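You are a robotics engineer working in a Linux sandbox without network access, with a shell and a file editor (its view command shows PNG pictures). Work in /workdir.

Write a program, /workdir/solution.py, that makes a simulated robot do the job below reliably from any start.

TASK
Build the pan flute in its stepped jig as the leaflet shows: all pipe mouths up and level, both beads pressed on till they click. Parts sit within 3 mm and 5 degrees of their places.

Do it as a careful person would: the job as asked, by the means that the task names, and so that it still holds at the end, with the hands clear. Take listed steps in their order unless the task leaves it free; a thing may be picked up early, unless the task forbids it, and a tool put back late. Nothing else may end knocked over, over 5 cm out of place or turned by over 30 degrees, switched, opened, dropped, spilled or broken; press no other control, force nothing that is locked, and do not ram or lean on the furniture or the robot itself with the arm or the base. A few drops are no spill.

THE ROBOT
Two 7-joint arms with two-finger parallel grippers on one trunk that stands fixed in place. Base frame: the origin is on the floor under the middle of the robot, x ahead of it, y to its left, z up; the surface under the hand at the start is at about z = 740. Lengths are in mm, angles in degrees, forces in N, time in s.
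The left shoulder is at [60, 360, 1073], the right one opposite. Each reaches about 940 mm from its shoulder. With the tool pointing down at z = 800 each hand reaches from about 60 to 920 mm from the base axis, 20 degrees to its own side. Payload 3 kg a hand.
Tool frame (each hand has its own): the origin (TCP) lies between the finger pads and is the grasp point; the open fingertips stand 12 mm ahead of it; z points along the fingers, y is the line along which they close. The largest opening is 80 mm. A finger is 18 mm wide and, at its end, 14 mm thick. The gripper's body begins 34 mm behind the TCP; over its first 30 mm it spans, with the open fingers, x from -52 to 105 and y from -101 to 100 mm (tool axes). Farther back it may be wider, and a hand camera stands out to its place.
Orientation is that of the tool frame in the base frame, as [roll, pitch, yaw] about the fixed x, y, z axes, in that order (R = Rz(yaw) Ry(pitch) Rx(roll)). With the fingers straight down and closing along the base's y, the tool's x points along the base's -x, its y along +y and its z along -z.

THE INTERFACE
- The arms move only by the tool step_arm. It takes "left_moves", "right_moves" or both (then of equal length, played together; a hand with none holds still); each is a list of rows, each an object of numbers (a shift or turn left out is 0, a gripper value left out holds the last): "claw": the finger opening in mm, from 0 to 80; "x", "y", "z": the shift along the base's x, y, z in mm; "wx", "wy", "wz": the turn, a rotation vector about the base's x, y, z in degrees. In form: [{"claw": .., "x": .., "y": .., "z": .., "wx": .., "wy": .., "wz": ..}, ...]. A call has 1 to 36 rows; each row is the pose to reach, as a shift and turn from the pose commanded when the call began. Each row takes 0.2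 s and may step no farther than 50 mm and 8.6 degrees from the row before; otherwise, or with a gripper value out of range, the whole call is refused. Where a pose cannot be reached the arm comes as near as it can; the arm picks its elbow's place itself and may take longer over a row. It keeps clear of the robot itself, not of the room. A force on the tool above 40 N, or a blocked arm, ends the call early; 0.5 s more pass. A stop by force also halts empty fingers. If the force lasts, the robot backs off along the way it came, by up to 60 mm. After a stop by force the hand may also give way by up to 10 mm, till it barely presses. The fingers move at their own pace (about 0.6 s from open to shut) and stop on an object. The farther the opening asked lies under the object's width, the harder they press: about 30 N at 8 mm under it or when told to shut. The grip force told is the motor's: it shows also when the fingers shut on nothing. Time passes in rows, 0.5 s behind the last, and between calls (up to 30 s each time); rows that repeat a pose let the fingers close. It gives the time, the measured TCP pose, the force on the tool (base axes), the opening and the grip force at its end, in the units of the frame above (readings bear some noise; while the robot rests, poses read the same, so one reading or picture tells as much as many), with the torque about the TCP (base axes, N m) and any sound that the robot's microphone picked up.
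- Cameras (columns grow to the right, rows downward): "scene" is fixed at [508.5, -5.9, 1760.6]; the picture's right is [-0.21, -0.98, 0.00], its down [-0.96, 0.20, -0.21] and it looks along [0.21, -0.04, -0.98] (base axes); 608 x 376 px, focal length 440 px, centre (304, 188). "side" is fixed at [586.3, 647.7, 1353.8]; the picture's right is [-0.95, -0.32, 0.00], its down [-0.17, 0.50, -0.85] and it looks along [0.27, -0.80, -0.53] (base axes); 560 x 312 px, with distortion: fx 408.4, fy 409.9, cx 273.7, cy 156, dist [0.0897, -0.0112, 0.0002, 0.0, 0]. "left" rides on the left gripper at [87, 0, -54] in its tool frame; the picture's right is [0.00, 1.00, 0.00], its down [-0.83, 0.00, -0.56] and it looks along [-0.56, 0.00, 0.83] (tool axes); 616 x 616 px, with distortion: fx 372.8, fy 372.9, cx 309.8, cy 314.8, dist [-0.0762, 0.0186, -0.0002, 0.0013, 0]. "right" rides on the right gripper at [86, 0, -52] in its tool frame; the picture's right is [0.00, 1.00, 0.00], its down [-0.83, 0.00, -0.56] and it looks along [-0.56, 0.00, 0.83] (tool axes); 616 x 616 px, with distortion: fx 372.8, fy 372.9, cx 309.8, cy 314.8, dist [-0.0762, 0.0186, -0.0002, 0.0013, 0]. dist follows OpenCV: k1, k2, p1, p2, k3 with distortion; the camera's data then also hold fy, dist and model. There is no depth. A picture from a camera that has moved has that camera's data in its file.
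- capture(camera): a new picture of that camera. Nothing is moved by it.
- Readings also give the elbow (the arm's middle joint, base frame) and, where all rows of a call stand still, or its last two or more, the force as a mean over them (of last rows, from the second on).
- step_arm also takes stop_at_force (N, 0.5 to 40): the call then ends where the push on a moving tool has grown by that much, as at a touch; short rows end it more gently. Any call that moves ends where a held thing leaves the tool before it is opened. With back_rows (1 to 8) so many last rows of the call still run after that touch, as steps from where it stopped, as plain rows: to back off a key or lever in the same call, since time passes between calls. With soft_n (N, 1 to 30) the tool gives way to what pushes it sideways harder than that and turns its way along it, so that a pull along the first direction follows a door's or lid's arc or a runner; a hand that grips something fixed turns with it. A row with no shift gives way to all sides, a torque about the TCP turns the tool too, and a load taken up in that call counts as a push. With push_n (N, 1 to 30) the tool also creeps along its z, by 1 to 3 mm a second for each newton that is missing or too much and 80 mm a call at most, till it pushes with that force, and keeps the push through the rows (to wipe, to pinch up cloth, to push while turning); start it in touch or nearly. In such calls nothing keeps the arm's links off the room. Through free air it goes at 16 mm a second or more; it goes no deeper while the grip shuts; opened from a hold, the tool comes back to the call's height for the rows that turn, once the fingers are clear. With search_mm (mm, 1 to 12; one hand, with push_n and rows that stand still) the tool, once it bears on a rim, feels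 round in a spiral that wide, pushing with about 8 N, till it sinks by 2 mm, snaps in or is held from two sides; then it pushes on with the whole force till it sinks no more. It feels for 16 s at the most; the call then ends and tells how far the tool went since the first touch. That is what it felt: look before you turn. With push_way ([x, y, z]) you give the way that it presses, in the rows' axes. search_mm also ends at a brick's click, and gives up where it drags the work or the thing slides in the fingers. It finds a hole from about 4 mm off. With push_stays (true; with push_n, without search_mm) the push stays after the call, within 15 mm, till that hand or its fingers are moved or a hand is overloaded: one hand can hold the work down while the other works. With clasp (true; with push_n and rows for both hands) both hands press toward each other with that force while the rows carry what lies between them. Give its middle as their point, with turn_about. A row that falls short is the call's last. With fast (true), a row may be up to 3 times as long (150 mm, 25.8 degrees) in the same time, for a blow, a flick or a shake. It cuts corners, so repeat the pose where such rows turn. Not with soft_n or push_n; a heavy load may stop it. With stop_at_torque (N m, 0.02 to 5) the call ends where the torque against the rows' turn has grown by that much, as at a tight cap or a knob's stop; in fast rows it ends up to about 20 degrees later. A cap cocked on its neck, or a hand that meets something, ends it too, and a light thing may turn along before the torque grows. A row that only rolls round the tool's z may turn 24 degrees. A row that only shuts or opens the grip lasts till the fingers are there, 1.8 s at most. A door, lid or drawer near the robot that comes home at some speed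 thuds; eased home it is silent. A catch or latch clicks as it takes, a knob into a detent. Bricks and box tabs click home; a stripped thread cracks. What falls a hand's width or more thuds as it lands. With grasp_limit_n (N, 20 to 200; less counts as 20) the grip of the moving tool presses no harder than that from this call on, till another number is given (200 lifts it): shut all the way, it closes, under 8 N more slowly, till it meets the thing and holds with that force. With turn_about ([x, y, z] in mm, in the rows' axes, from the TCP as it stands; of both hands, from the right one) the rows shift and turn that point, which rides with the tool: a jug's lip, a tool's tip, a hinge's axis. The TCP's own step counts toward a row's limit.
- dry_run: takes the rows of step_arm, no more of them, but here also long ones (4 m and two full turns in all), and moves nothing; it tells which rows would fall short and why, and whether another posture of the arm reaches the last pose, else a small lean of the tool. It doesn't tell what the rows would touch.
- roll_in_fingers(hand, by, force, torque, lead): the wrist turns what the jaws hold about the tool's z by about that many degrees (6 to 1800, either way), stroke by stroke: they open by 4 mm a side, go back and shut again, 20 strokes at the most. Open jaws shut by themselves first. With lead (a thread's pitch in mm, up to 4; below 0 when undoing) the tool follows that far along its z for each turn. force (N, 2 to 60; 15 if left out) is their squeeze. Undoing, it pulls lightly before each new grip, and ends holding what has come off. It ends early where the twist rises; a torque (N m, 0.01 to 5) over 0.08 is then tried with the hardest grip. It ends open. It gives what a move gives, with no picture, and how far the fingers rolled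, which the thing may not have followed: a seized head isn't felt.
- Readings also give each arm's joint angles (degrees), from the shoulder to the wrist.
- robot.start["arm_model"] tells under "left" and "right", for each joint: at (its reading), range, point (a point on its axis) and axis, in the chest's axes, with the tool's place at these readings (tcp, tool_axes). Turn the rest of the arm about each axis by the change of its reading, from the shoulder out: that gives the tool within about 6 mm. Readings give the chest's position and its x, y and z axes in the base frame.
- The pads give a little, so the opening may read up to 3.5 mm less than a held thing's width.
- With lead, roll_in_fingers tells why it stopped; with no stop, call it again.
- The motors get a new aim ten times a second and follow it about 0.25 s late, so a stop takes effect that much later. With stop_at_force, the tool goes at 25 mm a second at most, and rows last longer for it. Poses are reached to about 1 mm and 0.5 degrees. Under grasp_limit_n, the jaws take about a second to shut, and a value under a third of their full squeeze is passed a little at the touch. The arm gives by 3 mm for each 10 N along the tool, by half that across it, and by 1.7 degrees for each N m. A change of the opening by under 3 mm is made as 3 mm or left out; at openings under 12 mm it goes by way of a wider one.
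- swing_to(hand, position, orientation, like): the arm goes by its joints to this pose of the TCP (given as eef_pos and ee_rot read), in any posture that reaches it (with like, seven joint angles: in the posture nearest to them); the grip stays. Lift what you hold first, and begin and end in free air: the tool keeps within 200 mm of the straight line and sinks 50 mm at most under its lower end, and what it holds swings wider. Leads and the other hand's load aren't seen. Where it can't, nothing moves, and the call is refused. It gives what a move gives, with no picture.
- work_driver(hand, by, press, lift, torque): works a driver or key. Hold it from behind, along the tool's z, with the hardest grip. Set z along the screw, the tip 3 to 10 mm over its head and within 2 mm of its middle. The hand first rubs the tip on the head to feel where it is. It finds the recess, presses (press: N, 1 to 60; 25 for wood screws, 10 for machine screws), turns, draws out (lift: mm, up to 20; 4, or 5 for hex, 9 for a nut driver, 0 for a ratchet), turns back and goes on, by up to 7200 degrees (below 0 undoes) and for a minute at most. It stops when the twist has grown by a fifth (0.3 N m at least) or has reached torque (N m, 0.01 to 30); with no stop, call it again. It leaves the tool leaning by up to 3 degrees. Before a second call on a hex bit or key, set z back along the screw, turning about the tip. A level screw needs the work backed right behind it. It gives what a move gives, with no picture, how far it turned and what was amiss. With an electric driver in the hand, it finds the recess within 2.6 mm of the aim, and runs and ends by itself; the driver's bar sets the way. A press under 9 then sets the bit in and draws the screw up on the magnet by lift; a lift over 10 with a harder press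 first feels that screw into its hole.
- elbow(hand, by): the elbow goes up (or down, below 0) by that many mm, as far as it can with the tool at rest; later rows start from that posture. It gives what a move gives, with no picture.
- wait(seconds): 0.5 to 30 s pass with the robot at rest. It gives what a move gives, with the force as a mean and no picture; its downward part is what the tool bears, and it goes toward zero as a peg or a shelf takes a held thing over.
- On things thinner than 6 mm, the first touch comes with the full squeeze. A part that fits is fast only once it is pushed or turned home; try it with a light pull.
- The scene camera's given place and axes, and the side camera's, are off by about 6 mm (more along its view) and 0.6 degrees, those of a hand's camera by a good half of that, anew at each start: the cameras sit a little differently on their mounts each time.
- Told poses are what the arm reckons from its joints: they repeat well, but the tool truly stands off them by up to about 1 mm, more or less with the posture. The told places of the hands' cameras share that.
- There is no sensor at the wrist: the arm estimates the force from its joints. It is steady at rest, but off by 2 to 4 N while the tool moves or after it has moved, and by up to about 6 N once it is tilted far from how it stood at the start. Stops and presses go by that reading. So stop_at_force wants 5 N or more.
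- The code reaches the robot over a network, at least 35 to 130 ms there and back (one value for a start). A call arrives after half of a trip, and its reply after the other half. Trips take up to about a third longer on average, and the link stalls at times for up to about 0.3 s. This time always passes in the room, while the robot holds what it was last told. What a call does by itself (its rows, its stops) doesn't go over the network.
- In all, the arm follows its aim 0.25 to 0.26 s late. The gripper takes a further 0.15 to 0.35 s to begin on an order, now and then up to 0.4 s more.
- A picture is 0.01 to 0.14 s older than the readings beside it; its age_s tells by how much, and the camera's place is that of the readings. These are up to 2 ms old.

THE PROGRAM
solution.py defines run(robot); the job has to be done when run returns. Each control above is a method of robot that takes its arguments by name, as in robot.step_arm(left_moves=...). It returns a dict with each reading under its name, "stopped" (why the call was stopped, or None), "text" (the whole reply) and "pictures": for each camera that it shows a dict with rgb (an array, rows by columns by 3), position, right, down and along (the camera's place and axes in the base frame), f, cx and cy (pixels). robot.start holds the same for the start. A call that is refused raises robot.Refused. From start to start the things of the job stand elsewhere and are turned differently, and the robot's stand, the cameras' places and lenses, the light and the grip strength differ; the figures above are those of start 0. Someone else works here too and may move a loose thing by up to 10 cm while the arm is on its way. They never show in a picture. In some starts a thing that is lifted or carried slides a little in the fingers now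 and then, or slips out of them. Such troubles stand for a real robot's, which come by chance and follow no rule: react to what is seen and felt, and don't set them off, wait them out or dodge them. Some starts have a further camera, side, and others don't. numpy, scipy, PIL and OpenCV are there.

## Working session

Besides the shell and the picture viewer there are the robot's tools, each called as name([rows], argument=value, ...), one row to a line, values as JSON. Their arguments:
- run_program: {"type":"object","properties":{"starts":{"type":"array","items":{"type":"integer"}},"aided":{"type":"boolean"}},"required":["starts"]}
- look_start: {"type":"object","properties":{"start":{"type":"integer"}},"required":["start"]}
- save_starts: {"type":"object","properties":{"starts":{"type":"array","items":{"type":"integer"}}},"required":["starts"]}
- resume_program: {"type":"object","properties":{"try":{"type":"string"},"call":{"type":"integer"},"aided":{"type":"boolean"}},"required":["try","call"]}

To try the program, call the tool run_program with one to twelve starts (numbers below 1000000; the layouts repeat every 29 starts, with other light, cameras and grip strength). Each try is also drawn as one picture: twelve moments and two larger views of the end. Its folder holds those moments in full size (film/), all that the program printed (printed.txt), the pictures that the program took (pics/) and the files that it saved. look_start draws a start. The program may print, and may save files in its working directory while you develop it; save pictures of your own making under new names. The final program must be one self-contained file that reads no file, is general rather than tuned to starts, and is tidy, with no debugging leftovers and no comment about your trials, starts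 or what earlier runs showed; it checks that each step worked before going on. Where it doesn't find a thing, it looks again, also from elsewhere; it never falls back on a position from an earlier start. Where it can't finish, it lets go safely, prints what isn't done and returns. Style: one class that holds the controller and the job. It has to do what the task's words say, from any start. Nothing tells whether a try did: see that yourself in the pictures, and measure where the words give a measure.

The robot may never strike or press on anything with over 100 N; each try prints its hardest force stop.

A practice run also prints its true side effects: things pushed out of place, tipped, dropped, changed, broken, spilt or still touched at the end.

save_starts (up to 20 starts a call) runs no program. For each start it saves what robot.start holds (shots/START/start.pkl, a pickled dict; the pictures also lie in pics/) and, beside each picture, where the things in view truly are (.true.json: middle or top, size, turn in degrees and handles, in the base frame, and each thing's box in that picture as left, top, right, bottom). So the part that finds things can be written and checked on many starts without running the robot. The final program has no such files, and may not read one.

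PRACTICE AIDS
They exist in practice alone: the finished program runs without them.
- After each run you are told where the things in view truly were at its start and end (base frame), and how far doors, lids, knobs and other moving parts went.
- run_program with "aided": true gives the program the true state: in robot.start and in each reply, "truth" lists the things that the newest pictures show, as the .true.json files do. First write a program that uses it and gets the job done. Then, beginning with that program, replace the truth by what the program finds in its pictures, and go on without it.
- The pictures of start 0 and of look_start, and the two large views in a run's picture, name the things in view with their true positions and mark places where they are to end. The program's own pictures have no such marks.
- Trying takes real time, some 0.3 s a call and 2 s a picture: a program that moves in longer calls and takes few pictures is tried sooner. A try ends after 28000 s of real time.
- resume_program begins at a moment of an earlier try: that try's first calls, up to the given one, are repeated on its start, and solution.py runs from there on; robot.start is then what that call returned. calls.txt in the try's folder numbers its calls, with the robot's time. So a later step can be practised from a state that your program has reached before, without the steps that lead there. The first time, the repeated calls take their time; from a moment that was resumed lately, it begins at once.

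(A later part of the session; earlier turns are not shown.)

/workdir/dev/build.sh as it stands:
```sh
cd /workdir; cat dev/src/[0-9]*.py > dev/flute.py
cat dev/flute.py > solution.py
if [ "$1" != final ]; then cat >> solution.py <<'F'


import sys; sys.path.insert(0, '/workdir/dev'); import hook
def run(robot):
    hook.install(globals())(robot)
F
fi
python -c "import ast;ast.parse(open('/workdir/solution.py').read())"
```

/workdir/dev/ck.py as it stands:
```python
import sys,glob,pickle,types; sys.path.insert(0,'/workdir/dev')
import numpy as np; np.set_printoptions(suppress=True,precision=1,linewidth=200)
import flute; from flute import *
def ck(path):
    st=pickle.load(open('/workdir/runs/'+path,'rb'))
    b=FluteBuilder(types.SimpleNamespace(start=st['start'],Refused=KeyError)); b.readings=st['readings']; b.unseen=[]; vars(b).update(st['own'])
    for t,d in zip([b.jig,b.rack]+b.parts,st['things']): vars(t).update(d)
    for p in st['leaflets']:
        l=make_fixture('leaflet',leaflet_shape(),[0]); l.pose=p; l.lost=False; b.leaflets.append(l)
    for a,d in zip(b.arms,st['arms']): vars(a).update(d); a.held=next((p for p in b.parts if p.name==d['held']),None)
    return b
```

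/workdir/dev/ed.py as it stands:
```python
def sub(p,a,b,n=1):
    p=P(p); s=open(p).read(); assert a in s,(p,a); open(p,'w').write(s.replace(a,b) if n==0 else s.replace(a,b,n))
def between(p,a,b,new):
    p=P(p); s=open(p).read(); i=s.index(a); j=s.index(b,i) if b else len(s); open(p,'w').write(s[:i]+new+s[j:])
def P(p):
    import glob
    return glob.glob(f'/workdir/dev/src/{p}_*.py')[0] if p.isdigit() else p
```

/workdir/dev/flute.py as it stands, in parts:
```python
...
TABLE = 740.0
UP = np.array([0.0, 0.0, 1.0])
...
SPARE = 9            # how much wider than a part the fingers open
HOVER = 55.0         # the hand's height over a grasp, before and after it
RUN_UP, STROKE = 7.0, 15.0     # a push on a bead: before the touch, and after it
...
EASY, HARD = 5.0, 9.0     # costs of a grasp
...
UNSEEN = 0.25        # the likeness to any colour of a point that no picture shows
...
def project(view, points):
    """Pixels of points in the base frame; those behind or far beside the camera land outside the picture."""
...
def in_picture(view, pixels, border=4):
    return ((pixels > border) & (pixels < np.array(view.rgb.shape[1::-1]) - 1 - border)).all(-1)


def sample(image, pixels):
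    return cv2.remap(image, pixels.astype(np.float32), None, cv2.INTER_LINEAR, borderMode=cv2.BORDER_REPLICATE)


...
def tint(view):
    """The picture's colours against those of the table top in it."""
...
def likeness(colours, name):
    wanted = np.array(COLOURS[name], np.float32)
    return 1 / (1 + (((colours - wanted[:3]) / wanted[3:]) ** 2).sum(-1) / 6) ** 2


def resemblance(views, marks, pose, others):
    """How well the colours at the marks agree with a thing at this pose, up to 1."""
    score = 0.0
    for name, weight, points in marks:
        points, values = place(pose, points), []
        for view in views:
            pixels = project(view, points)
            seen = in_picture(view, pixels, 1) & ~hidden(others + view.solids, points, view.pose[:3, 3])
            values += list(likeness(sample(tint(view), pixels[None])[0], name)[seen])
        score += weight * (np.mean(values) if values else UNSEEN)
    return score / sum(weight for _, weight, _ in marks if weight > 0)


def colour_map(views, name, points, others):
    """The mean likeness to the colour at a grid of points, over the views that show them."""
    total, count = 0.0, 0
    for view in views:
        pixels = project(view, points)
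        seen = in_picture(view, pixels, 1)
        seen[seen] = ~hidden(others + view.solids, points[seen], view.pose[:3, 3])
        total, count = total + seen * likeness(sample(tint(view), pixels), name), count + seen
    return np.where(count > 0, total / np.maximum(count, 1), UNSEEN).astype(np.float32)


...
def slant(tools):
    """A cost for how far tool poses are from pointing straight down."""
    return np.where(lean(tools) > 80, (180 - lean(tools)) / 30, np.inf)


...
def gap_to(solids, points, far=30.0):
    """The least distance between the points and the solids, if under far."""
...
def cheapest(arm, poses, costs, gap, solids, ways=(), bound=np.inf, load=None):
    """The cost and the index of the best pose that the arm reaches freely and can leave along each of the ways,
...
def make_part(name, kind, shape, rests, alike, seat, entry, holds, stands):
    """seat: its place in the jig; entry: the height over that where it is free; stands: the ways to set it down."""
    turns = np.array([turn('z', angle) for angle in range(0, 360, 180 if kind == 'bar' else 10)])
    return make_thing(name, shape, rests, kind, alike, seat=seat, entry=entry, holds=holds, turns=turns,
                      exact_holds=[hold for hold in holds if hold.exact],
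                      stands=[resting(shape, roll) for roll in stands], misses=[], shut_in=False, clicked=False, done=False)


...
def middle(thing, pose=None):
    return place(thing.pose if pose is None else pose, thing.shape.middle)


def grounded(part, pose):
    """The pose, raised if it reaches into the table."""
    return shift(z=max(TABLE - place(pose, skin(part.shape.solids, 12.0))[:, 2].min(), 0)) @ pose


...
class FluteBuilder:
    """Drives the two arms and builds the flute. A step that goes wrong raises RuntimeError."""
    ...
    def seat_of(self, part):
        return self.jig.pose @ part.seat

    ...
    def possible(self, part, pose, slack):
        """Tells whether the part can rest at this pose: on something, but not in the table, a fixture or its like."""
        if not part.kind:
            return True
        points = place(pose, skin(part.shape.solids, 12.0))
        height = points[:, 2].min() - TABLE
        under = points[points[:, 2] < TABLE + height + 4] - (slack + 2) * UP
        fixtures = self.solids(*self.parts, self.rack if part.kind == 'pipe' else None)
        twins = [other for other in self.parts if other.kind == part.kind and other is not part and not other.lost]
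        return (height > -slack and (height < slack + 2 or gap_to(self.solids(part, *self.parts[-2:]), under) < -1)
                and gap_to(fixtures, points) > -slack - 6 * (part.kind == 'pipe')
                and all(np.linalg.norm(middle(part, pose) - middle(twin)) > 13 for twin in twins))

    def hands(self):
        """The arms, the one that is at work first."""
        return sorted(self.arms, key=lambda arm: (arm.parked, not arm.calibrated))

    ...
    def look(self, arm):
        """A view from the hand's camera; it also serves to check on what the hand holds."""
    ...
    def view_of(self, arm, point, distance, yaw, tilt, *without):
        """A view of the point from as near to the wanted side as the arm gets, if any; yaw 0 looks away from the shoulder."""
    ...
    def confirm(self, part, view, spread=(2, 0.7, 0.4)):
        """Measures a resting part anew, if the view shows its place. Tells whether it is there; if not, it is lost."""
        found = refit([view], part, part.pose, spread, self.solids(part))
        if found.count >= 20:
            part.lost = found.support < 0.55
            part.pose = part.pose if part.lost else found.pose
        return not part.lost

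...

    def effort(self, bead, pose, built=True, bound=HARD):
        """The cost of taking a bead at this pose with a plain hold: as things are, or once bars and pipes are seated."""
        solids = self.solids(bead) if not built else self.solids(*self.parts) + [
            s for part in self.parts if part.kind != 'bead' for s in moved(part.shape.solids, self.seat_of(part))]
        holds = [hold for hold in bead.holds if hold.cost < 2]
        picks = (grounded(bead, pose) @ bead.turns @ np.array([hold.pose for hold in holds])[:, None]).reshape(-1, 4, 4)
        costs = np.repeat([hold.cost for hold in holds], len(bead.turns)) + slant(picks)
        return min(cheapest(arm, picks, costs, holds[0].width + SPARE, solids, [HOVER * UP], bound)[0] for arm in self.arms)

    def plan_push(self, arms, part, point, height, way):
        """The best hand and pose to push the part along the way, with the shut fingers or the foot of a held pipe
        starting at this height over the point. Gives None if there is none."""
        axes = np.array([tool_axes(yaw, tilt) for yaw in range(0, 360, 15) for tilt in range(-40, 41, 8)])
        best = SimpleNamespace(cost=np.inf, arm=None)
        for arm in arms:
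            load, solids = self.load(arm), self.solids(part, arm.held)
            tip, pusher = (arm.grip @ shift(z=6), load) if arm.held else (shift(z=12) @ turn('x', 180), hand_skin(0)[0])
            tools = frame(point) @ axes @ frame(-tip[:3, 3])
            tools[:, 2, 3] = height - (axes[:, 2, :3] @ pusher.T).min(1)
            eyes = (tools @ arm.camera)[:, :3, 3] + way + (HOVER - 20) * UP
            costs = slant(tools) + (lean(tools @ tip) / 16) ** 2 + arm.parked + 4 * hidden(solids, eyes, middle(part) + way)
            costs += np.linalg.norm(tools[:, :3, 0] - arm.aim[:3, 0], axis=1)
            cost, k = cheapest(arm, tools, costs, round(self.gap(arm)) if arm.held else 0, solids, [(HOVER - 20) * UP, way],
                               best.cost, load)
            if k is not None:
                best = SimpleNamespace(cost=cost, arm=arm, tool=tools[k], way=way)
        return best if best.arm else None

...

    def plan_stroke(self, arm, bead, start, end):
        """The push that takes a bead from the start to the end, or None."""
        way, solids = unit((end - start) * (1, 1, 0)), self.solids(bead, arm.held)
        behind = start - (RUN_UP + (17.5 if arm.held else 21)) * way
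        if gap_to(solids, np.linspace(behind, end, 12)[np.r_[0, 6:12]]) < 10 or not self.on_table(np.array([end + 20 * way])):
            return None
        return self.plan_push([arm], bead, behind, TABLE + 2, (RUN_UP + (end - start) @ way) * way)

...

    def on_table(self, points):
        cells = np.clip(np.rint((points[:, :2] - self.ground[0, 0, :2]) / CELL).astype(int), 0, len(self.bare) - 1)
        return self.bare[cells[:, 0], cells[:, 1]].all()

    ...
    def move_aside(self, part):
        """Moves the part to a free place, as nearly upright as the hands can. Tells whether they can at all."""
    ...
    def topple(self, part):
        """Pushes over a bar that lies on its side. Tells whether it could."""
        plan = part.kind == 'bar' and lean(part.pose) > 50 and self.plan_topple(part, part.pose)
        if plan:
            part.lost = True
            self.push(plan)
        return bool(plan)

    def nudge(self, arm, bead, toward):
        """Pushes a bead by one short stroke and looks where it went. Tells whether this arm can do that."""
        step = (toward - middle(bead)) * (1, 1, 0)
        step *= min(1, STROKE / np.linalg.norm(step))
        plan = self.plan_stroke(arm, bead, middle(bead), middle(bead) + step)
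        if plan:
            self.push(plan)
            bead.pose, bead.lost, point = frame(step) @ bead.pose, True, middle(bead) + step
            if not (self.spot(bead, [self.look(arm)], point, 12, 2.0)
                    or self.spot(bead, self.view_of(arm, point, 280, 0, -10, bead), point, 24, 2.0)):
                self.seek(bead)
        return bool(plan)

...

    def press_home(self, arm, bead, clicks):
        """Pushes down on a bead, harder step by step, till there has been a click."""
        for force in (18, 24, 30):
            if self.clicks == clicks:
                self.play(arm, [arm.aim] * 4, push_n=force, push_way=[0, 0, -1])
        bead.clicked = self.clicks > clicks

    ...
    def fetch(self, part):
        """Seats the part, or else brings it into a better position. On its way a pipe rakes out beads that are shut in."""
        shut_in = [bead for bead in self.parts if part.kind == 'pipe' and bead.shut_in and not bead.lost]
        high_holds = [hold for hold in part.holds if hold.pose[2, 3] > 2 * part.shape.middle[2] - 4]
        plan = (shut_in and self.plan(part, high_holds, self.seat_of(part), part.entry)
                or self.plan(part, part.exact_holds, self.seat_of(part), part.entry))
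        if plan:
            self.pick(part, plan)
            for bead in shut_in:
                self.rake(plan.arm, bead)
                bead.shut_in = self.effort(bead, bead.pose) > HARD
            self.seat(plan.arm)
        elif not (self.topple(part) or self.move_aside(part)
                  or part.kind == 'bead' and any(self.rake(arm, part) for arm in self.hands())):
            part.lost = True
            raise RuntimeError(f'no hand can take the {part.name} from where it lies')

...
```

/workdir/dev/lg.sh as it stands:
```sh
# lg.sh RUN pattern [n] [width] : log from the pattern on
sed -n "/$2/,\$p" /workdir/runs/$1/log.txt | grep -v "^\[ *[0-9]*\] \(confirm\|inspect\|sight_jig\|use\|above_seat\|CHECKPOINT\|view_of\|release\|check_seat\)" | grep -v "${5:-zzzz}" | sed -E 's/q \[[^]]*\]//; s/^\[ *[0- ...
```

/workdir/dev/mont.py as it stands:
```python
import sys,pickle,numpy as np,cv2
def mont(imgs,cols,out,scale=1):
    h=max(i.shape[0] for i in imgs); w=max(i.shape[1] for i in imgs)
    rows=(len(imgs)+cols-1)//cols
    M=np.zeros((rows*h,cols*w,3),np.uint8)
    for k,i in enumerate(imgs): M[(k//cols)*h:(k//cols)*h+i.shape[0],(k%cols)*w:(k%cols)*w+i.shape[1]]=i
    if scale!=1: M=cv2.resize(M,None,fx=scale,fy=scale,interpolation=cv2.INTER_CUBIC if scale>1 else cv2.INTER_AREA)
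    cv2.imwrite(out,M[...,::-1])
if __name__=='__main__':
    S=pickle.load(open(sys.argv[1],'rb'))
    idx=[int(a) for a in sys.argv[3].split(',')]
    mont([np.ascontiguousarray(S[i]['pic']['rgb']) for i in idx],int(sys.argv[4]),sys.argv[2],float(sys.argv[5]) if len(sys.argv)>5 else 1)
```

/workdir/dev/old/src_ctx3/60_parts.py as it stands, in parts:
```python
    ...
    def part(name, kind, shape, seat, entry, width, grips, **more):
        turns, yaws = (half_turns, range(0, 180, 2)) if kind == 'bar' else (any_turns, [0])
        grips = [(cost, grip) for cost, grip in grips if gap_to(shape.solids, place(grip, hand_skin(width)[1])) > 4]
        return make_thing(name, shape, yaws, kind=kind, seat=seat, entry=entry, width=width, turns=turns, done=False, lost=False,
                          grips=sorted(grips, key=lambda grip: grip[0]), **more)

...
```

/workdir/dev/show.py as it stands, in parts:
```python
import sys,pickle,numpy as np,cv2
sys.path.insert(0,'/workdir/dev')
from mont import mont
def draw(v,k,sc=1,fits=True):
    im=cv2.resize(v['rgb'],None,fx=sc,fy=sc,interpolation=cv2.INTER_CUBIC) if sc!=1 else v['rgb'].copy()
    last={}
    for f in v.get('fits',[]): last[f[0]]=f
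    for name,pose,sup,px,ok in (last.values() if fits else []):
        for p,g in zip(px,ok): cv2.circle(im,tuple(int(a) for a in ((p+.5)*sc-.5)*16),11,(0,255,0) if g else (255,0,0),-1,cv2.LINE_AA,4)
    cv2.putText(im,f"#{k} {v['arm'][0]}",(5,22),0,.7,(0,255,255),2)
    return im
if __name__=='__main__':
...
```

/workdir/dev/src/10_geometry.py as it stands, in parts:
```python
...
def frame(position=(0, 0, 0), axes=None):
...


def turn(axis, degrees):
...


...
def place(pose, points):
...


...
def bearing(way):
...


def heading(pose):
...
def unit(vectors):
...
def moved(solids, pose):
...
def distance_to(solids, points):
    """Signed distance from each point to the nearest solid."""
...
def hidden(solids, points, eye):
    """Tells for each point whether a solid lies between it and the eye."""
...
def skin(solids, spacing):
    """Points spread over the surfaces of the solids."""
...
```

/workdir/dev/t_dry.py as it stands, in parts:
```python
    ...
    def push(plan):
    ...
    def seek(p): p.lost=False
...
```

```bash
cd /workdir; sh dev/lg.sh 022_start252 "pick red pipe" 30 230; echo ======; sh dev/lg.sh 022_start236 "DROPPED teal" 60 170 "play\|travel\|TRUE"
```

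```text
pick red pipe 
park right
travel right [ 400. -500. 1190.]
 play r n=21 t=90.4 at [ 400.1 -500. 1190.3] err [ 0.1 -0. 0.3 0.1 -0. 0.1] F [1.4, -1.1, 1.2] gap 37.4 0.0 
travel left [785. 197.8 919.1] 25
 play l n=17 claw=25 t=94.5 at [785. 197.1 919.6] err [ 0. -0.7 0.5 0. 0.1 -0.3] F [-0.4, 2.3, 0.5] gap 25.5 0.1 
 TRUE bead17:[664,120,749]/0 bead17:[632,-8,749]/0
 look #17
 fit red pipe [17] sup 0.78 n 116 at [785.8 197.9 744.8] 0.0 d [ 0.68 0.04 -0.28 0.03 -0.16 -0. ] 0.0s
 play l n=1 t=95.4 at [785.4 197.6 910.3] err [-0.1 -0.3 1.2 -0.1 0.2 -0.2] F [1.5, 3.6, 1.4] gap 25.5 0.1 
 play l n=10 {'saf': 8} t=98.1 at [786.1 197.7 864.2] err [ 0.6 -0.2 0.4 0. 0.2 -0.2] F [-0.4, 1.3, 0.8] gap 25.5 0.1 
 TRUE bead17:[664,120,749]/0 bead17:[632,-8,749]/0
 look #18
 fit red pipe [18] sup 0.85 n 115 at [785.8 197.5 744.7] -0.0 d [ 0.14 -0.26 -0.16 -0.11 0.11 -0. ] 0.0s
 play l n=3 claw=0 t=99.9 at [786.1 197.6 864.4] err [ 0.6 -0.3 0.6 -0.1 0.2 -0.2] F [-0.5, 1.2, 1.1] gap 15.6 40.8 
 play l n=5 t=101.5 at [785.2 198. 919.5] err [-0.3 0.1 0.1 -0.1 0.2 -0.2] F [-1.6, 1.7, -0.1] gap 15.6 41.1 
 TRUE bead17:[664,120,749]/0 bead17:[632,-8,749]/0
 [ 90., 77
 look #19
 fit red pipe [19] sup 0.83 n 141 at [785.2 198.1 799.8] -0.0 d [-0.1 0.37 0.03 0.11 0.02 0. ] 0.0s
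 fit red pipe [19] sup 0.83 n 141 at [785.3 198.1 799.7] -0.0 d [-0.17 0.37 0.07 0.11 0.05 0. ] 0.0s
seat left
travel left [732.7 77.4 982.2]
 play l n=19 t=106.4 at [732. 77.3 982.6] err [-0.7 -0.1 0.4 0. 0. 0.2] F [-0.9, 0.7, 1.6] gap 15.6 40.5 
 TRUE bead17:[664,120,749]/0 bead17:[632,-8,749]/0
 [ 6., 4
 look #20
 fit red pipe [20] sup 0.81 n 141 at [732. 77.7 862.9] -9.9 d [ 0. 0.38 -0.02 0.19 0.05 0. ] 0.0s
 fit red pipe [20] sup 0.81 n 141 at [732. 77.7 862.9] -9.9 d [ 0.01 0.39 -0.02 0.19 0.05 0. ] 0.0s
 fit whole [20] sup 0.76 n 385 at [765.2 14.8 739.5] -90.1 d [ 0.15 0.69 -0.41 -0.12 -0.09 -0.04] 0.0s
======
DROPPED teal pipe
pick RAISED the teal pipe slipped out of the fingers
fetch RAISED the teal pipe slipped out of the fingers
TROUBLE the teal pipe slipped out of the fingers
seek teal pipe
 look #47
 look #48
spot teal pipe [#47,#48] [699.9 -35.4 740. ] 240 3.0 True
 fit teal pipe [47, 48] sup 0.94 n 167 at [579.8 -64.7 805.6] -0.0 d [ 0. 0. 0. -0. 0. -0.] 0.0s
 lean 0
spot -> True 4.4s
 look #49
 look #50
spot teal pipe [#49,#50,#48] [580. -64.7 850.6] 24 2.0 True
 fit teal pipe [49, 50, 48] sup 0.89 n 250 at [579.8 -64.9 805.4] -0.0 d [ 0. 0. 0. -0. 0. -0.] 0.0s
 lean 0
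spot -> True 1.7s
fetch teal pipe
plan teal pipe 1080holds [496. -65.4 805.2] 51.0
plan -> 
pick teal pipe 
park left
 look #51
 fit teal pipe [51] sup 0.80 n 61 at [579.7 -64.9 805.5] -0.0 d [-0.05 -0.04 0.11 0.01 0.03 -0.01] 0.0s
 look #52
 fit teal pipe [52] sup 0.81 n 69 at [579.8 -65.5 805. ] -0.0 d [ 0.17 -0.5 -0.45 -0.07 0.03 0. ] 0.0s
 [ 14., 0
 look #53
 fit teal pipe [53] sup 0.74 n 98 at [580.7 -65.4 859.6] -0.0 d [-0.1 -0.6 0.04 -0.08 0.14 0. ] 0.0s
 fit teal pipe [53] sup 0.73 n 96 at [581.1 -65.3 859.5] -0.0 d [-0.32 -0.61 0.13 -0.06 0.02 0. ] 0.0s
seat right
seat RAISED no clear way for the hand
fetch RAISED no clear way for the hand
TROUBLE no clear way for the hand
empty_hand right
free_places teal pipe [0. 0. 0.]
free_places -> [..] 2.8s
free_places teal pipe [ 0. 45. 8.]
free_places -> [..] 21.3s
set_down right [..]
 [ 24., 7
 look #54
 fit teal pipe [54] sup 0.72 n 121 at [ 781.9 -219.9 785.2] 29.8 d [-0.31 -0.56 -0.18 -0.19 0.28 0. ] 0.0s
 fit teal pipe [54] sup 0.72 n 121 at [ 781.9 -219.9 785.2] 29.8 d [-0.39 -0.56 -0.14 -0.19 0.33 0. ] 0.0s
 look #55
 fit teal pipe [55] sup 0.54 n 144 at [ 782.4 -220.8 739.8] 30.0 d [ 1.52 -0.87 -0.19 -0.14 -0.12 0. ] 0.0s
seek teal pipe
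 look #56
 look #57
spot teal pipe [#56,#57] [ 780.8 -219.8 740. ] 240 3.0 True
 fit teal pipe [56, 57] sup 0.92 n 192 at [699. -35.6 745.7] -0.0 d [ 0. 0. 0. -0. -0. -0.] 0.0s
 lean 0
spot -> True 4.3s
 look #58
 look #59
spot teal pipe [#58,#59,#57] [698.9 -35.6 790.7] 24 2.0 True
 fit teal pipe [58, 59, 57] sup 0.82 n 287 at [699.6 -36. 745.9] 0.0 d [-0. -0. 0. 0. -0. 0.] 0.0s
 lean 1
spot -> True 1.7s
fetch teal pipe
```

```bash
cd /workdir; sh dev/lg.sh 022_start252 "DROPPED orange" 30 170 "play\|travel\|TRUE"; ls runs/022_start252 runs/022_start240 | grep ck_ | tr '\n' ' '
```

```text
DROPPED orange pipe
seat RAISED the orange pipe slipped out of the fingers
fetch RAISED the orange pipe slipped out of the fingers
TROUBLE the orange pipe slipped out of the fingers
seek orange pipe
 look #29
 look #30
spot orange pipe [#29,#30] [733.6 56.6 740. ] 240 3.0 True
 fit orange pipe [29, 30] sup 0.57 n 241 at [649.4 101.3 775.5] 5.2 d [ 0. -0. 0. 0. 0. 0.] 0.0s
 lean 104
spot -> True 5.0s
 look #31
 look #32
spot orange pipe [#31,#32,#30] [654.7 43.5 760.6] 24 2.0 True
 fit orange pipe [31, 32, 30] sup 0.71 n 416 at [643.5 102.7 748.7] 8.4 d [ 0. 0. 0. -0. 0. -0.] 0.0s
 lean 90
spot -> True 2.6s
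fetch orange pipe
plan orange pipe 1080holds [765.3 56.9 774.4] 81.0
topple orange pipe
topple -> False 0.0s
move_aside orange pipe
plan orange pipe 1080holds [643.5 102.7 748.7] 0
move_aside -> False 1.9s
fetch RAISED no hand can take the orange pipe from where it lies
TROUBLE no hand can take the orange pipe from where it lies
seek orange pipe
 look #33
 look #34
spot orange pipe [#33,#34] [643.5 102.7 740. ] 240 3.0 True
ck_013.pkl ck_026.pkl ck_034.pkl ck_042.pkl ck_052.pkl ck_060.pkl ck_064.pkl ck_072.pkl ck_080.pkl ck_090.pkl ck_098.pkl ck_108.pkl ck_116.pkl ck_127.pkl ck_135.pkl ck_145.pkl ck_153.pkl ck_163.pkl ck_171.pkl ck_181.pkl ck_189.pkl ck_194.pkl ck_206.pkl ck_207.pkl ck_215.pkl ck_216.pkl ck_224.pkl ck_225.pkl ck_241.pkl ck_249.pkl ck_254.pkl ck_261.pkl ck_269.pkl ck_013.pkl ck_032.pkl ck_042.pkl ck_051.pkl ck_058.pkl ck_066.pkl ck_074.pkl ck_078.pkl ck_086.pkl ck_087.pkl ck_095.pkl ck_096.pkl ck_104.pkl ck_105.pkl ck_113.pkl ck_114.pkl ck_122.pkl 
```

```bash
cd /workdir; sh dev/lg.sh 022_start252 "fit whole .20" 26 250 "TRUE\|^\[* *\[" ; python dev/show.py 022_start252 20-23,31,32 3 0.8 nofits; cp v/m.png v/m1.png; grep -n "look #" runs/022_start240/log.txt | tail -22 | head -8 | tr '\n' ' '
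```

```text
918:[  633]   look #82 928:[  650]   look #83 934:[  656]   look #84 957:[  674]   look #85 963:[  678]   look #86 973:[  697]   look #87 979:[  703]   look #88 987:[  712]   look #89 
```

View /workdir/v/m1.png

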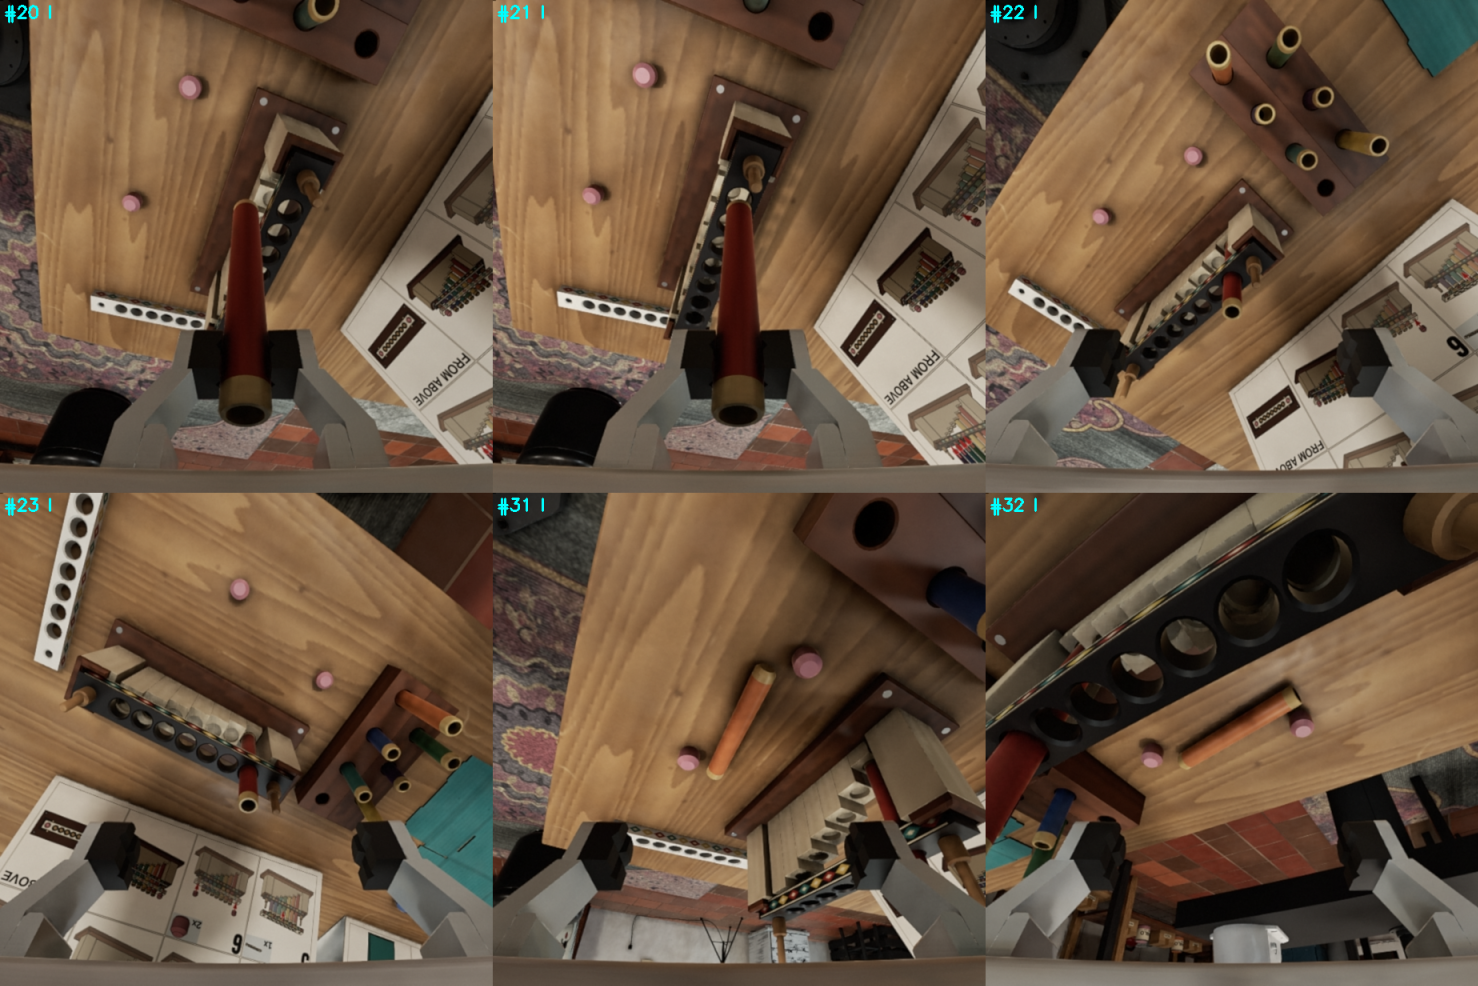

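```bash
cd /workdir; python - <<'E'
import sys; sys.path.insert(0,'dev')
from ed import *
between('40',"def resemblance(","def colour_map(",'''def resemblance(views, marks, pose, others):
    """How well the colours at the marks agree with a thing at this pose, up to 1. The first marks cannot be outvoted."""
    shares, weights = [], np.array([weight for _, weight, _ in marks])
    for name, _, points in marks:
        points, values = place(pose, points), []
        for view in views:
            pixels = project(view, points)
            seen = in_picture(view, pixels, 1) & ~hidden(others + view.solids, points, view.pose[:3, 3])
            values += list(likeness(sample(tint(view), pixels[None])[0], name)[seen])
        shares.append(np.mean(values) if values else UNSEEN)
    return min(weights @ shares / weights[weights > 0].sum(), 1.5 * shares[0])


''')
between('70',"        points = place(pose, skin(part.shape.solids, 12.0))\n        height =","    def hands(","""        points = place(pose, skin(part.shape.solids, 12.0))
        height, spine = points[:, 2].min() - TABLE, place(pose, np.linspace(-0.9, 0.9, 15)[:, None] * part.span + part.shape.middle)
        under = points[points[:, 2] < TABLE + height + 4] - (slack + 2) * UP
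        fixtures = self.solids(*self.parts, self.rack if part.kind == 'pipe' else None)
        twins = self.solids(self.jig, self.rack, part, *(other for other in self.parts if other.kind != part.kind))
        return (height > -slack and (height < slack + 2 or gap_to(self.solids(part, *self.parts[-2:]), under) < -1)
                and gap_to(fixtures, points) > -slack - 6 * (part.kind == 'pipe') and gap_to(twins, spine) > 2)

""")
sub('60',"""    \"\"\"seat: its place in the jig; entry: the height over that where it is free; stands: the ways to set it down.\"\"\"
""","""    \"\"\"seat: its place in the jig; entry: the height over that where it is free; stands: the ways to set it down.
    Its span runs from its middle to one of its ends.\"\"\"
    span = {'bar': (104, 0, 0), 'pipe': shape.middle, 'bead': (0, 0, 0)}[kind]
""")
sub('60',"""holds=holds, turns=turns,
""","""holds=holds, turns=turns, span=np.array(span),
""")
between('70',"    def effort(","    def plan_push(",'''    def effort(self, part, pose, built=True, bound=HARD):
        """The cost of taking a part at this pose with a plain hold: as things are, or once its turn has come."""
        earlier = self.parts[:min(self.parts.index(part), len(self.parts) - 2)] if built else []
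        solids = self.solids(*self.parts if built and part.kind == 'bead' else [part], *earlier) + [
            s for other in earlier for s in moved(other.shape.solids, self.seat_of(other))]
        holds = [hold for hold in part.holds if hold.cost < 2]
        picks = (grounded(part, pose) @ part.turns @ np.array([hold.pose for hold in holds])[:, None]).reshape(-1, 4, 4)
        costs = np.repeat([hold.cost for hold in holds], len(part.turns)) + slant(picks)
        return min(cheapest(arm, picks, costs, holds[0].width + SPARE, solids, [HOVER * UP], bound)[0] for arm in self.arms)

''')
sub('70',"earlier = self.parts[:min(self.parts.index(part), len(self.parts) - 2)] if built else []\n        solids = self.solids(*self.parts if built and part.kind == 'bead' else [part], *earlier) + [\n            s for other in earlier for s in moved(other.shape.solids, self.seat_of(other))]",
"solids = self.solids(part) if not built or part.kind != 'bead' else self.solids(*self.parts) + [\n            s for other in self.parts if other.kind != 'bead' for s in moved(other.shape.solids, self.seat_of(other))]")
sub('70','''as things are, or once its turn has come."""''','''as things are, or for a bead, once all else is built."""''')
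sub('70',"""            costs += np.linalg.norm(tools[:, :3, 0] - arm.aim[:3, 0], axis=1)
""","""            askew = abs((unit(way) @ tools[:, :3, :2]).prod(1))
            costs += np.linalg.norm(tools[:, :3, 0] - arm.aim[:3, 0], axis=1) + 4 * askew * (not arm.held)
""")
between('70',"    def plan_stroke(","    def on_table(",'''    def plan_stroke(self, arm, part, pose, step):
        """The push that shifts a part from this pose by the step, or None."""
        way, start, solids = unit(step), middle(part, pose), self.solids(part, arm.held)
        points = place(grounded(part, pose), skin(part.shape.solids, 4.0))
        rear = ((start - points) @ way)[abs((points - start) @ np.cross(UP, way)) < 10].max()
        behind, room = start - (RUN_UP + rear + (8 if arm.held else 11.5)) * way, min(gap_to(solids, points) - 0.7, 0.5)
        if (distance_to(solids, behind + 3 * UP) < 10 or gap_to(solids, np.r_[points + step / 2, points + step]) < room
                or not self.on_table(points + step + 10 * way)):
            return None
        return self.plan_push([arm], part, behind, points[:, 2].min() + 2, step + RUN_UP * way)

    def plan_raking(self, arm, part):
        """The stops on a short way along which this arm can push the part to where it is easy to take."""
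        start, best, bound = middle(part), [], HARD + 12
        along = part.pose[:3, :3] @ part.span
        angles = bearing(along) + np.arange(0, 360, 90) if np.hypot(*along[:2]) > 20 else heading(self.jig.pose) + np.arange(0, 360, 15)
        steps = [place(turn('z', angle), (2 * STROKE, 0, 0)) for angle in angles]
        paths, visited = [[start]], start[None]
        for path in paths:
            toll, pose = 1.5 * len(path), frame(path[-1] - start) @ part.pose
            for step in steps if toll < bound else ():
                if np.linalg.norm(visited - path[-1] - step, axis=1).min() > 14 and self.plan_stroke(arm, part, pose, step):
                    paths.append(path + [path[-1] + step])
                    visited = np.r_[visited, paths[-1][-1:]]
                    cost = toll + self.effort(part, frame(step) @ pose, bound=min(bound - toll, HARD - 2))
                    if cost < bound:
                        best, bound = paths[-1][1:], cost
        return best

''')
between('70',"    def nudge(","    def press_home(",'''    def nudge(self, arm, part, toward):
        """Pushes a part by one short stroke and looks where it went. Tells whether this arm can do that."""
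        step = (toward - middle(part)) * (1, 1, 0)
        step *= min(1, STROKE / np.linalg.norm(step))
        plan = self.plan_stroke(arm, part, part.pose, step)
        if plan:
            self.push(plan)
            part.pose, part.lost = frame(step) @ part.pose, True
            if not self.confirm(part, self.look(arm), (5, 0.4, 0.1)) and not any(
                    self.confirm(part, view, (9, 0.4, 0.1)) for view in self.view_of(arm, middle(part), 280, 0, -10, part)):
                self.seek(part)
        return bool(plan)

    def rake(self, arm, part):
        """Pushes a part toward where it is easy to take. Tells whether this arm has moved it."""
        stops, strokes, plans = [], 0, 0
        while strokes < 40 and plans < 4 and (stops or self.effort(part, part.pose) > HARD - 2):
            if not stops:
                stops, plans = self.plan_raking(arm, part), plans + 1
            if not stops:
                break
            distances = np.linalg.norm((np.array(stops) - middle(part))[:, :2], axis=1)
            if distances[0] < (4 if len(stops) == 1 else 9) or distances.argmin() > 0:
                stops.pop(0)
            elif self.nudge(arm, part, stops[0]):
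                strokes += 1
            else:
                stops = []
        return strokes > 0

''')
sub('70',"""        elif not (self.topple(part) or self.move_aside(part)
                  or part.kind == 'bead' and any(self.rake(arm, part) for arm in self.hands())):""",
"""        elif not (self.topple(part) or self.move_aside(part) or any(self.rake(arm, part) for arm in self.hands())):""")
E
sh dev/build.sh; cat dev/t_dry.py; cat > /tmp/a.py <<'E'
import sys,time; sys.path.insert(0,'/workdir/dev')
from ck import *
for f,i in (('022_start252/ck_086.pkl',2),('022_start240/ck_206.pkl',7)):
    b=ck(f); p=b.parts[i]; print(f,p.name,middle(p),p.pose[:3,2],p.lost,'effort',b.effort(p,p.pose))
    for arm in b.hands():
        t=time.time(); print(arm.name,np.array(b.plan_raking(arm,p)),round(time.time()-t,1))
E
python /tmp/a.py
```

```text
"""Runs the job's decisions with the handling stubbed out, on saved surveys."""
from t_survey import *
def dry(s,ims,change=None):
    b=FluteBuilder(types.SimpleNamespace(start=start(s),Refused=KeyError)); S=pickle.load(open(f'/workdir/dev/surveys/{s}.pkl','rb')); T,_=true(s)
    for t,p in zip([b.jig,b.rack]+b.parts,S['poses']): t.pose=T[t.name] if p is None else p; t.lost=False
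    for p in S['leaflets']:
        l=make_fixture('leaflet',leaflet_shape(),[0]); l.pose=p; l.lost=False; b.leaflets.append(l)
    b.bare,b.ground,b.unseen=S['bare'],S['ground'],[]
    for a in b.arms: a.calibrated=a.parked=True
    if change: change(b)
    o=[]; t0=[time.time()]
    def say(x):
        dt=time.time()-t0[0]; t0[0]=time.time(); o.append(x+(f'({dt:.0f}s)' if dt>3 else ''))
    def J(p): return str(place(inverse(b.jig.pose),p[:3,3] if p.ndim==2 else p)[:2].round().astype(int).tolist()).replace(' ','')
    def pick(part,plan):
        a=plan.arm; say(part.name[:3]+':'+desc(part,plan)); a.held,a.grip,a.width=part,inverse(plan.hold.pose),plan.hold.width
        b.readings[a.name+'_finger_gap']=a.width
        for x in b.arms: x.parked=x is not a
    def seat(a): a.held.pose=b.seat_of(a.held); a.held.clicked=True; a.held=None
    def set_down(a,places):
        part=a.held; tools=(np.reshape(places,(-1,1,4,4))@part.turns@inverse(a.grip)).reshape(-1,4,4)
        _,k=cheapest(a,shift(z=3)@tools,slant(tools),a.width+SPARE,b.solids(part),[30*UP]); goal=tools[k]@a.grip
        ims.append(top(b,f'{s} {part.name}',moved(part.shape.solids,goal))); say(f'->{J(goal)}lean{lean(goal):.0f}/{len(places)}')
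        if part.kind=='bead' and lean(goal)>50: goal=shift(*middle(part,goal)[:2],TABLE)@turn('z',np.degrees(np.arctan2(goal[1,2],goal[0,2]))+90)@resting(part.shape,90)
        part.pose=goal; a.held=None
    def push(plan):
        say(f'p{plan.cost:.0f}'); plan.arm.aim=plan.tool
        for p in b.parts:
            if p.lost and p.kind=='bar': p.pose=shift(*(middle(p)+.55*plan.way)[:2],TABLE)@turn('z',heading(p.pose))
    rt=b.plan_raking
    def rake_target(a,bead):
        t=rt(a,bead); say(f'rake{J(bead.pose)}>'+''.join(map(J,t))+(' e%.1f'%b.effort(bead,shift(*t[-1][:2],TABLE)) if t else '')); return t
    def seek(p): p.lost=False
    b.pick,b.seat,b.set_down,b.push,b.plan_raking,b.seek=pick,seat,set_down,push,rake_target,seek
    b.survey=lambda r:None; b.look=lambda a:None; b.inspect=lambda a,v:None; b.confirm=b.spot=lambda *a:True; b.rise=lambda *a:None
    t1=time.time(); b.build(); print(s,*o,'OK' if all(p.done for p in b.parts) else f'FAILED {b.trouble}',round(time.time()-t1),flush=True)
if __name__=='__main__':
    ims=[]
    for s in sys.argv[2:]: dry(int(s),ims)
    if ims: mont(ims,4,sys.argv[1],.7)
022_start252/ck_086.pkl orange pipe [652.2  43.3 748.6] [ 0.1 -1.  -0. ] False effort inf
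left [[647.8  73.  748.6]
 [618.2  68.7 748.6]] 0.5
right [[647.8  73.  748.6]
 [618.2  68.7 748.6]] 0.5
022_start240/ck_206.pkl purple pipe [682.   67.7 747.5] [-1.  0. -0.] False effort inf
right [] 0.0
left [] 0.0
```

```bash
cd /workdir; python - <<'E'
import sys; sys.path.insert(0,'dev')
from ed import *
between('70',"        way, start, solids = unit(step)","    def plan_raking(",'''        way, across, start, solids = unit(step), unit(np.cross(UP, step)), middle(part, pose), self.solids(part, arm.held)
        points = place(grounded(part, pose), skin(part.shape.solids, 4.0))
        rear = ((start - points) @ way)[abs((points - start) @ across) < 10].max()
        behind = start - (RUN_UP + rear + (8 if arm.held else 11.5)) * way + np.outer((0,) if arm.held else (0, -7, 7), across)
        room = np.minimum(distance_to(solids, behind + 3 * UP), 14)
        if (room.max() < 10 or gap_to(solids, np.r_[points + step / 2, points + step]) < min(gap_to(solids, points) - 0.7, 0.5)
                or not self.on_table(points + step + 10 * way)):
            return None
        return self.plan_push([arm], part, behind[room.argmax()], points[:, 2].min() + 2, step + RUN_UP * way)

''')
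E
sh dev/build.sh; python /tmp/a.py; export OMP_NUM_THREADS=1 OPENBLAS_NUM_THREADS=1
python dev/t_dry.py v/d1.png 0 3 12 > /tmp/o1 2>&1 & python dev/t_dry.py v/d2.png 19 22 25 > /tmp/o2 2>&1; wait; cat /tmp/o1 /tmp/o2 | cut -c1-900
```

```text
022_start252/ck_086.pkl orange pipe [652.2  43.3 748.6] [ 0.1 -1.  -0. ] False effort inf
left [[647.8  73.  748.6]
 [618.2  68.7 748.6]] 0.8
right [[647.8  73.  748.6]
 [618.2  68.7 748.6]] 0.8
022_start240/ck_206.pkl purple pipe [682.   67.7 747.5] [-1.  0. -0.] False effort inf
right [] 0.1
left [] 0.2
0 peg:2r+0 red:4l+8 rake[-203,144]>[-229,129][-244,103][-259,77] e1.8(11s) p3 p2 p2 p2 p1 p1 ora:2r-0 yel:3r-32 gre:1r-0 tea:2r+16 blu:1r-0 pur:1r+16 upp:1r+0 fir:2r-0 sec:11l+32r-5 OK 15
3 peg:1r-0 red:4l+8 rake[26,73]>[5,94][-21,109][-51,109][-80,101][-109,93][-138,86][-168,86][-197,78] e3.0(16s) p4 p2 p2 p2 p5 p3 p3 p3 p2 p2 p2 p1 p1 p1 p1 p1 rake[-133,51]>[-125,80][-155,80][-185,80][-214,72] e2.0(12s) p0 p2 p1 p1 p1 p1 p1 p1 ora:1l+8 yel:2l+8 gre:2l+16 tea:3l+16 blu:2r+8 pur:3r+24 upp:3r-0 fir:6l-8 sec:15l-24 OK 35
12 peg:5r+16 red:5l+16 rake[-109,75]>[-131,54][-138,25][-138,-5][-138,-35][-138,-65][-138,-95] e1.5(13s) p4 p3 rake[-131,54]>[-146,28][-146,-2][-146,-32][-146,-62][-146,-92] e2.4(11s) p2 p1 p1 p1 p1 p1 p1 p1 p1 p1 ora:5r+24 yel:6l+24 gre:4r+24 tea:8r+32(4s) blu:3r+24 pur:7r-40 upp:5r-24 fir:4l+8 sec:10r-0r5 OK 39
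19 peg:1r+0 red:4l+8 rake[-19,66]>[-48,74][-69,95][-90,116][-120,116][-146,101][-172,86][-198,71][-227,63] e2.1(23s) p4 p3 p4 p3 p3 p3 p4 p2 p3 p2 p2 p2 p1 p1 p1 p1 ora:2r-0 yel:3r-32 gre:1r-0 tea:2r+16 blu:1r-0 pur:1r+16 upp:1r-0 fir:5l-8 sec:2r+0 OK 26
22 fir:2l-0(5s) ->[-31,-190]lean0/15 peg:0l+0 red:4r+0 rake[-300,-1]>[-274,14][-266,43][-245,64][-219,79] e0.8(6s) p4 p3 p2 p2 p2 p2 p1 p1 ora:2l-0 yel:2l+16 gre:1l+0 tea:1l-0 blu:1l-0 pur:1l+8 upp:1l-0 fir:1l-0 sec:3r+0 OK 13
25 peg:1r+0 red:3r+0 rake[103,65]>[133,65][163,65] e1.2(5s) p1 p1 p1 p1 ora:1r+0 yel:1r-0 gre:1r+8 tea:1r-0 blu:1r-0 pur:1r-0 upp:1r+0 fir:1r-0 sec:4l-8 OK 9
```

```bash
cd /workdir; cat > /tmp/b.py <<'E'
import sys,time; sys.path.insert(0,'/workdir/dev')
from ck import *
b=ck('022_start240/ck_206.pkl'); p=b.parts[7]; arm=b.arms[0]
print(b.rack.pose[:3,3],b.jig.pose[:3,3])
def pp(arms,part,point,h,way):
    r=FluteBuilder.plan_push(b,arms,part,point,h,way); print('   push',point,h,way,r and round(r.cost,1)); return r
b.plan_push=pp
for s in (-30,30):
  for arm in b.arms:
    step=np.array([s,0,0.]); pts=place(grounded(p,p.pose),skin(p.shape.solids,4.)); sol=b.solids(p)
    print(s,arm.name,gap_to(sol,pts),gap_to(sol,pts+step),b.on_table(pts+step*1.3),b.plan_stroke(arm,p,p.pose,step) is not None)
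E
python /tmp/b.py
```

```text
[710.9 118.9 740.6] [765.2 -85.2 738.7]
   push [736.   60.7 747.5] 742.0 [-37.   0.   0.] None
-30 left -0.8267026917105582 -0.8263038572960397 True False
   push [736.   60.7 747.5] 742.0 [-37.   0.   0.] None
-30 right -0.8267026917105582 -0.8263038572960397 True False
   push [627.9  60.7 747.5] 742.0 [37.  0.  0.] 8.6
30 left -0.8267026917105582 -0.8271015261250696 True True
   push [627.9  60.7 747.5] 742.0 [37.  0.  0.] 3.0
30 right -0.8267026917105582 -0.8271015261250696 True True
```

```bash
cd /workdir; rm dev/faults.txt; python -c "print([s%29 for s in (261,264,273,280,283,286)])"
```

```text
[0, 3, 12, 19, 22, 25]
```

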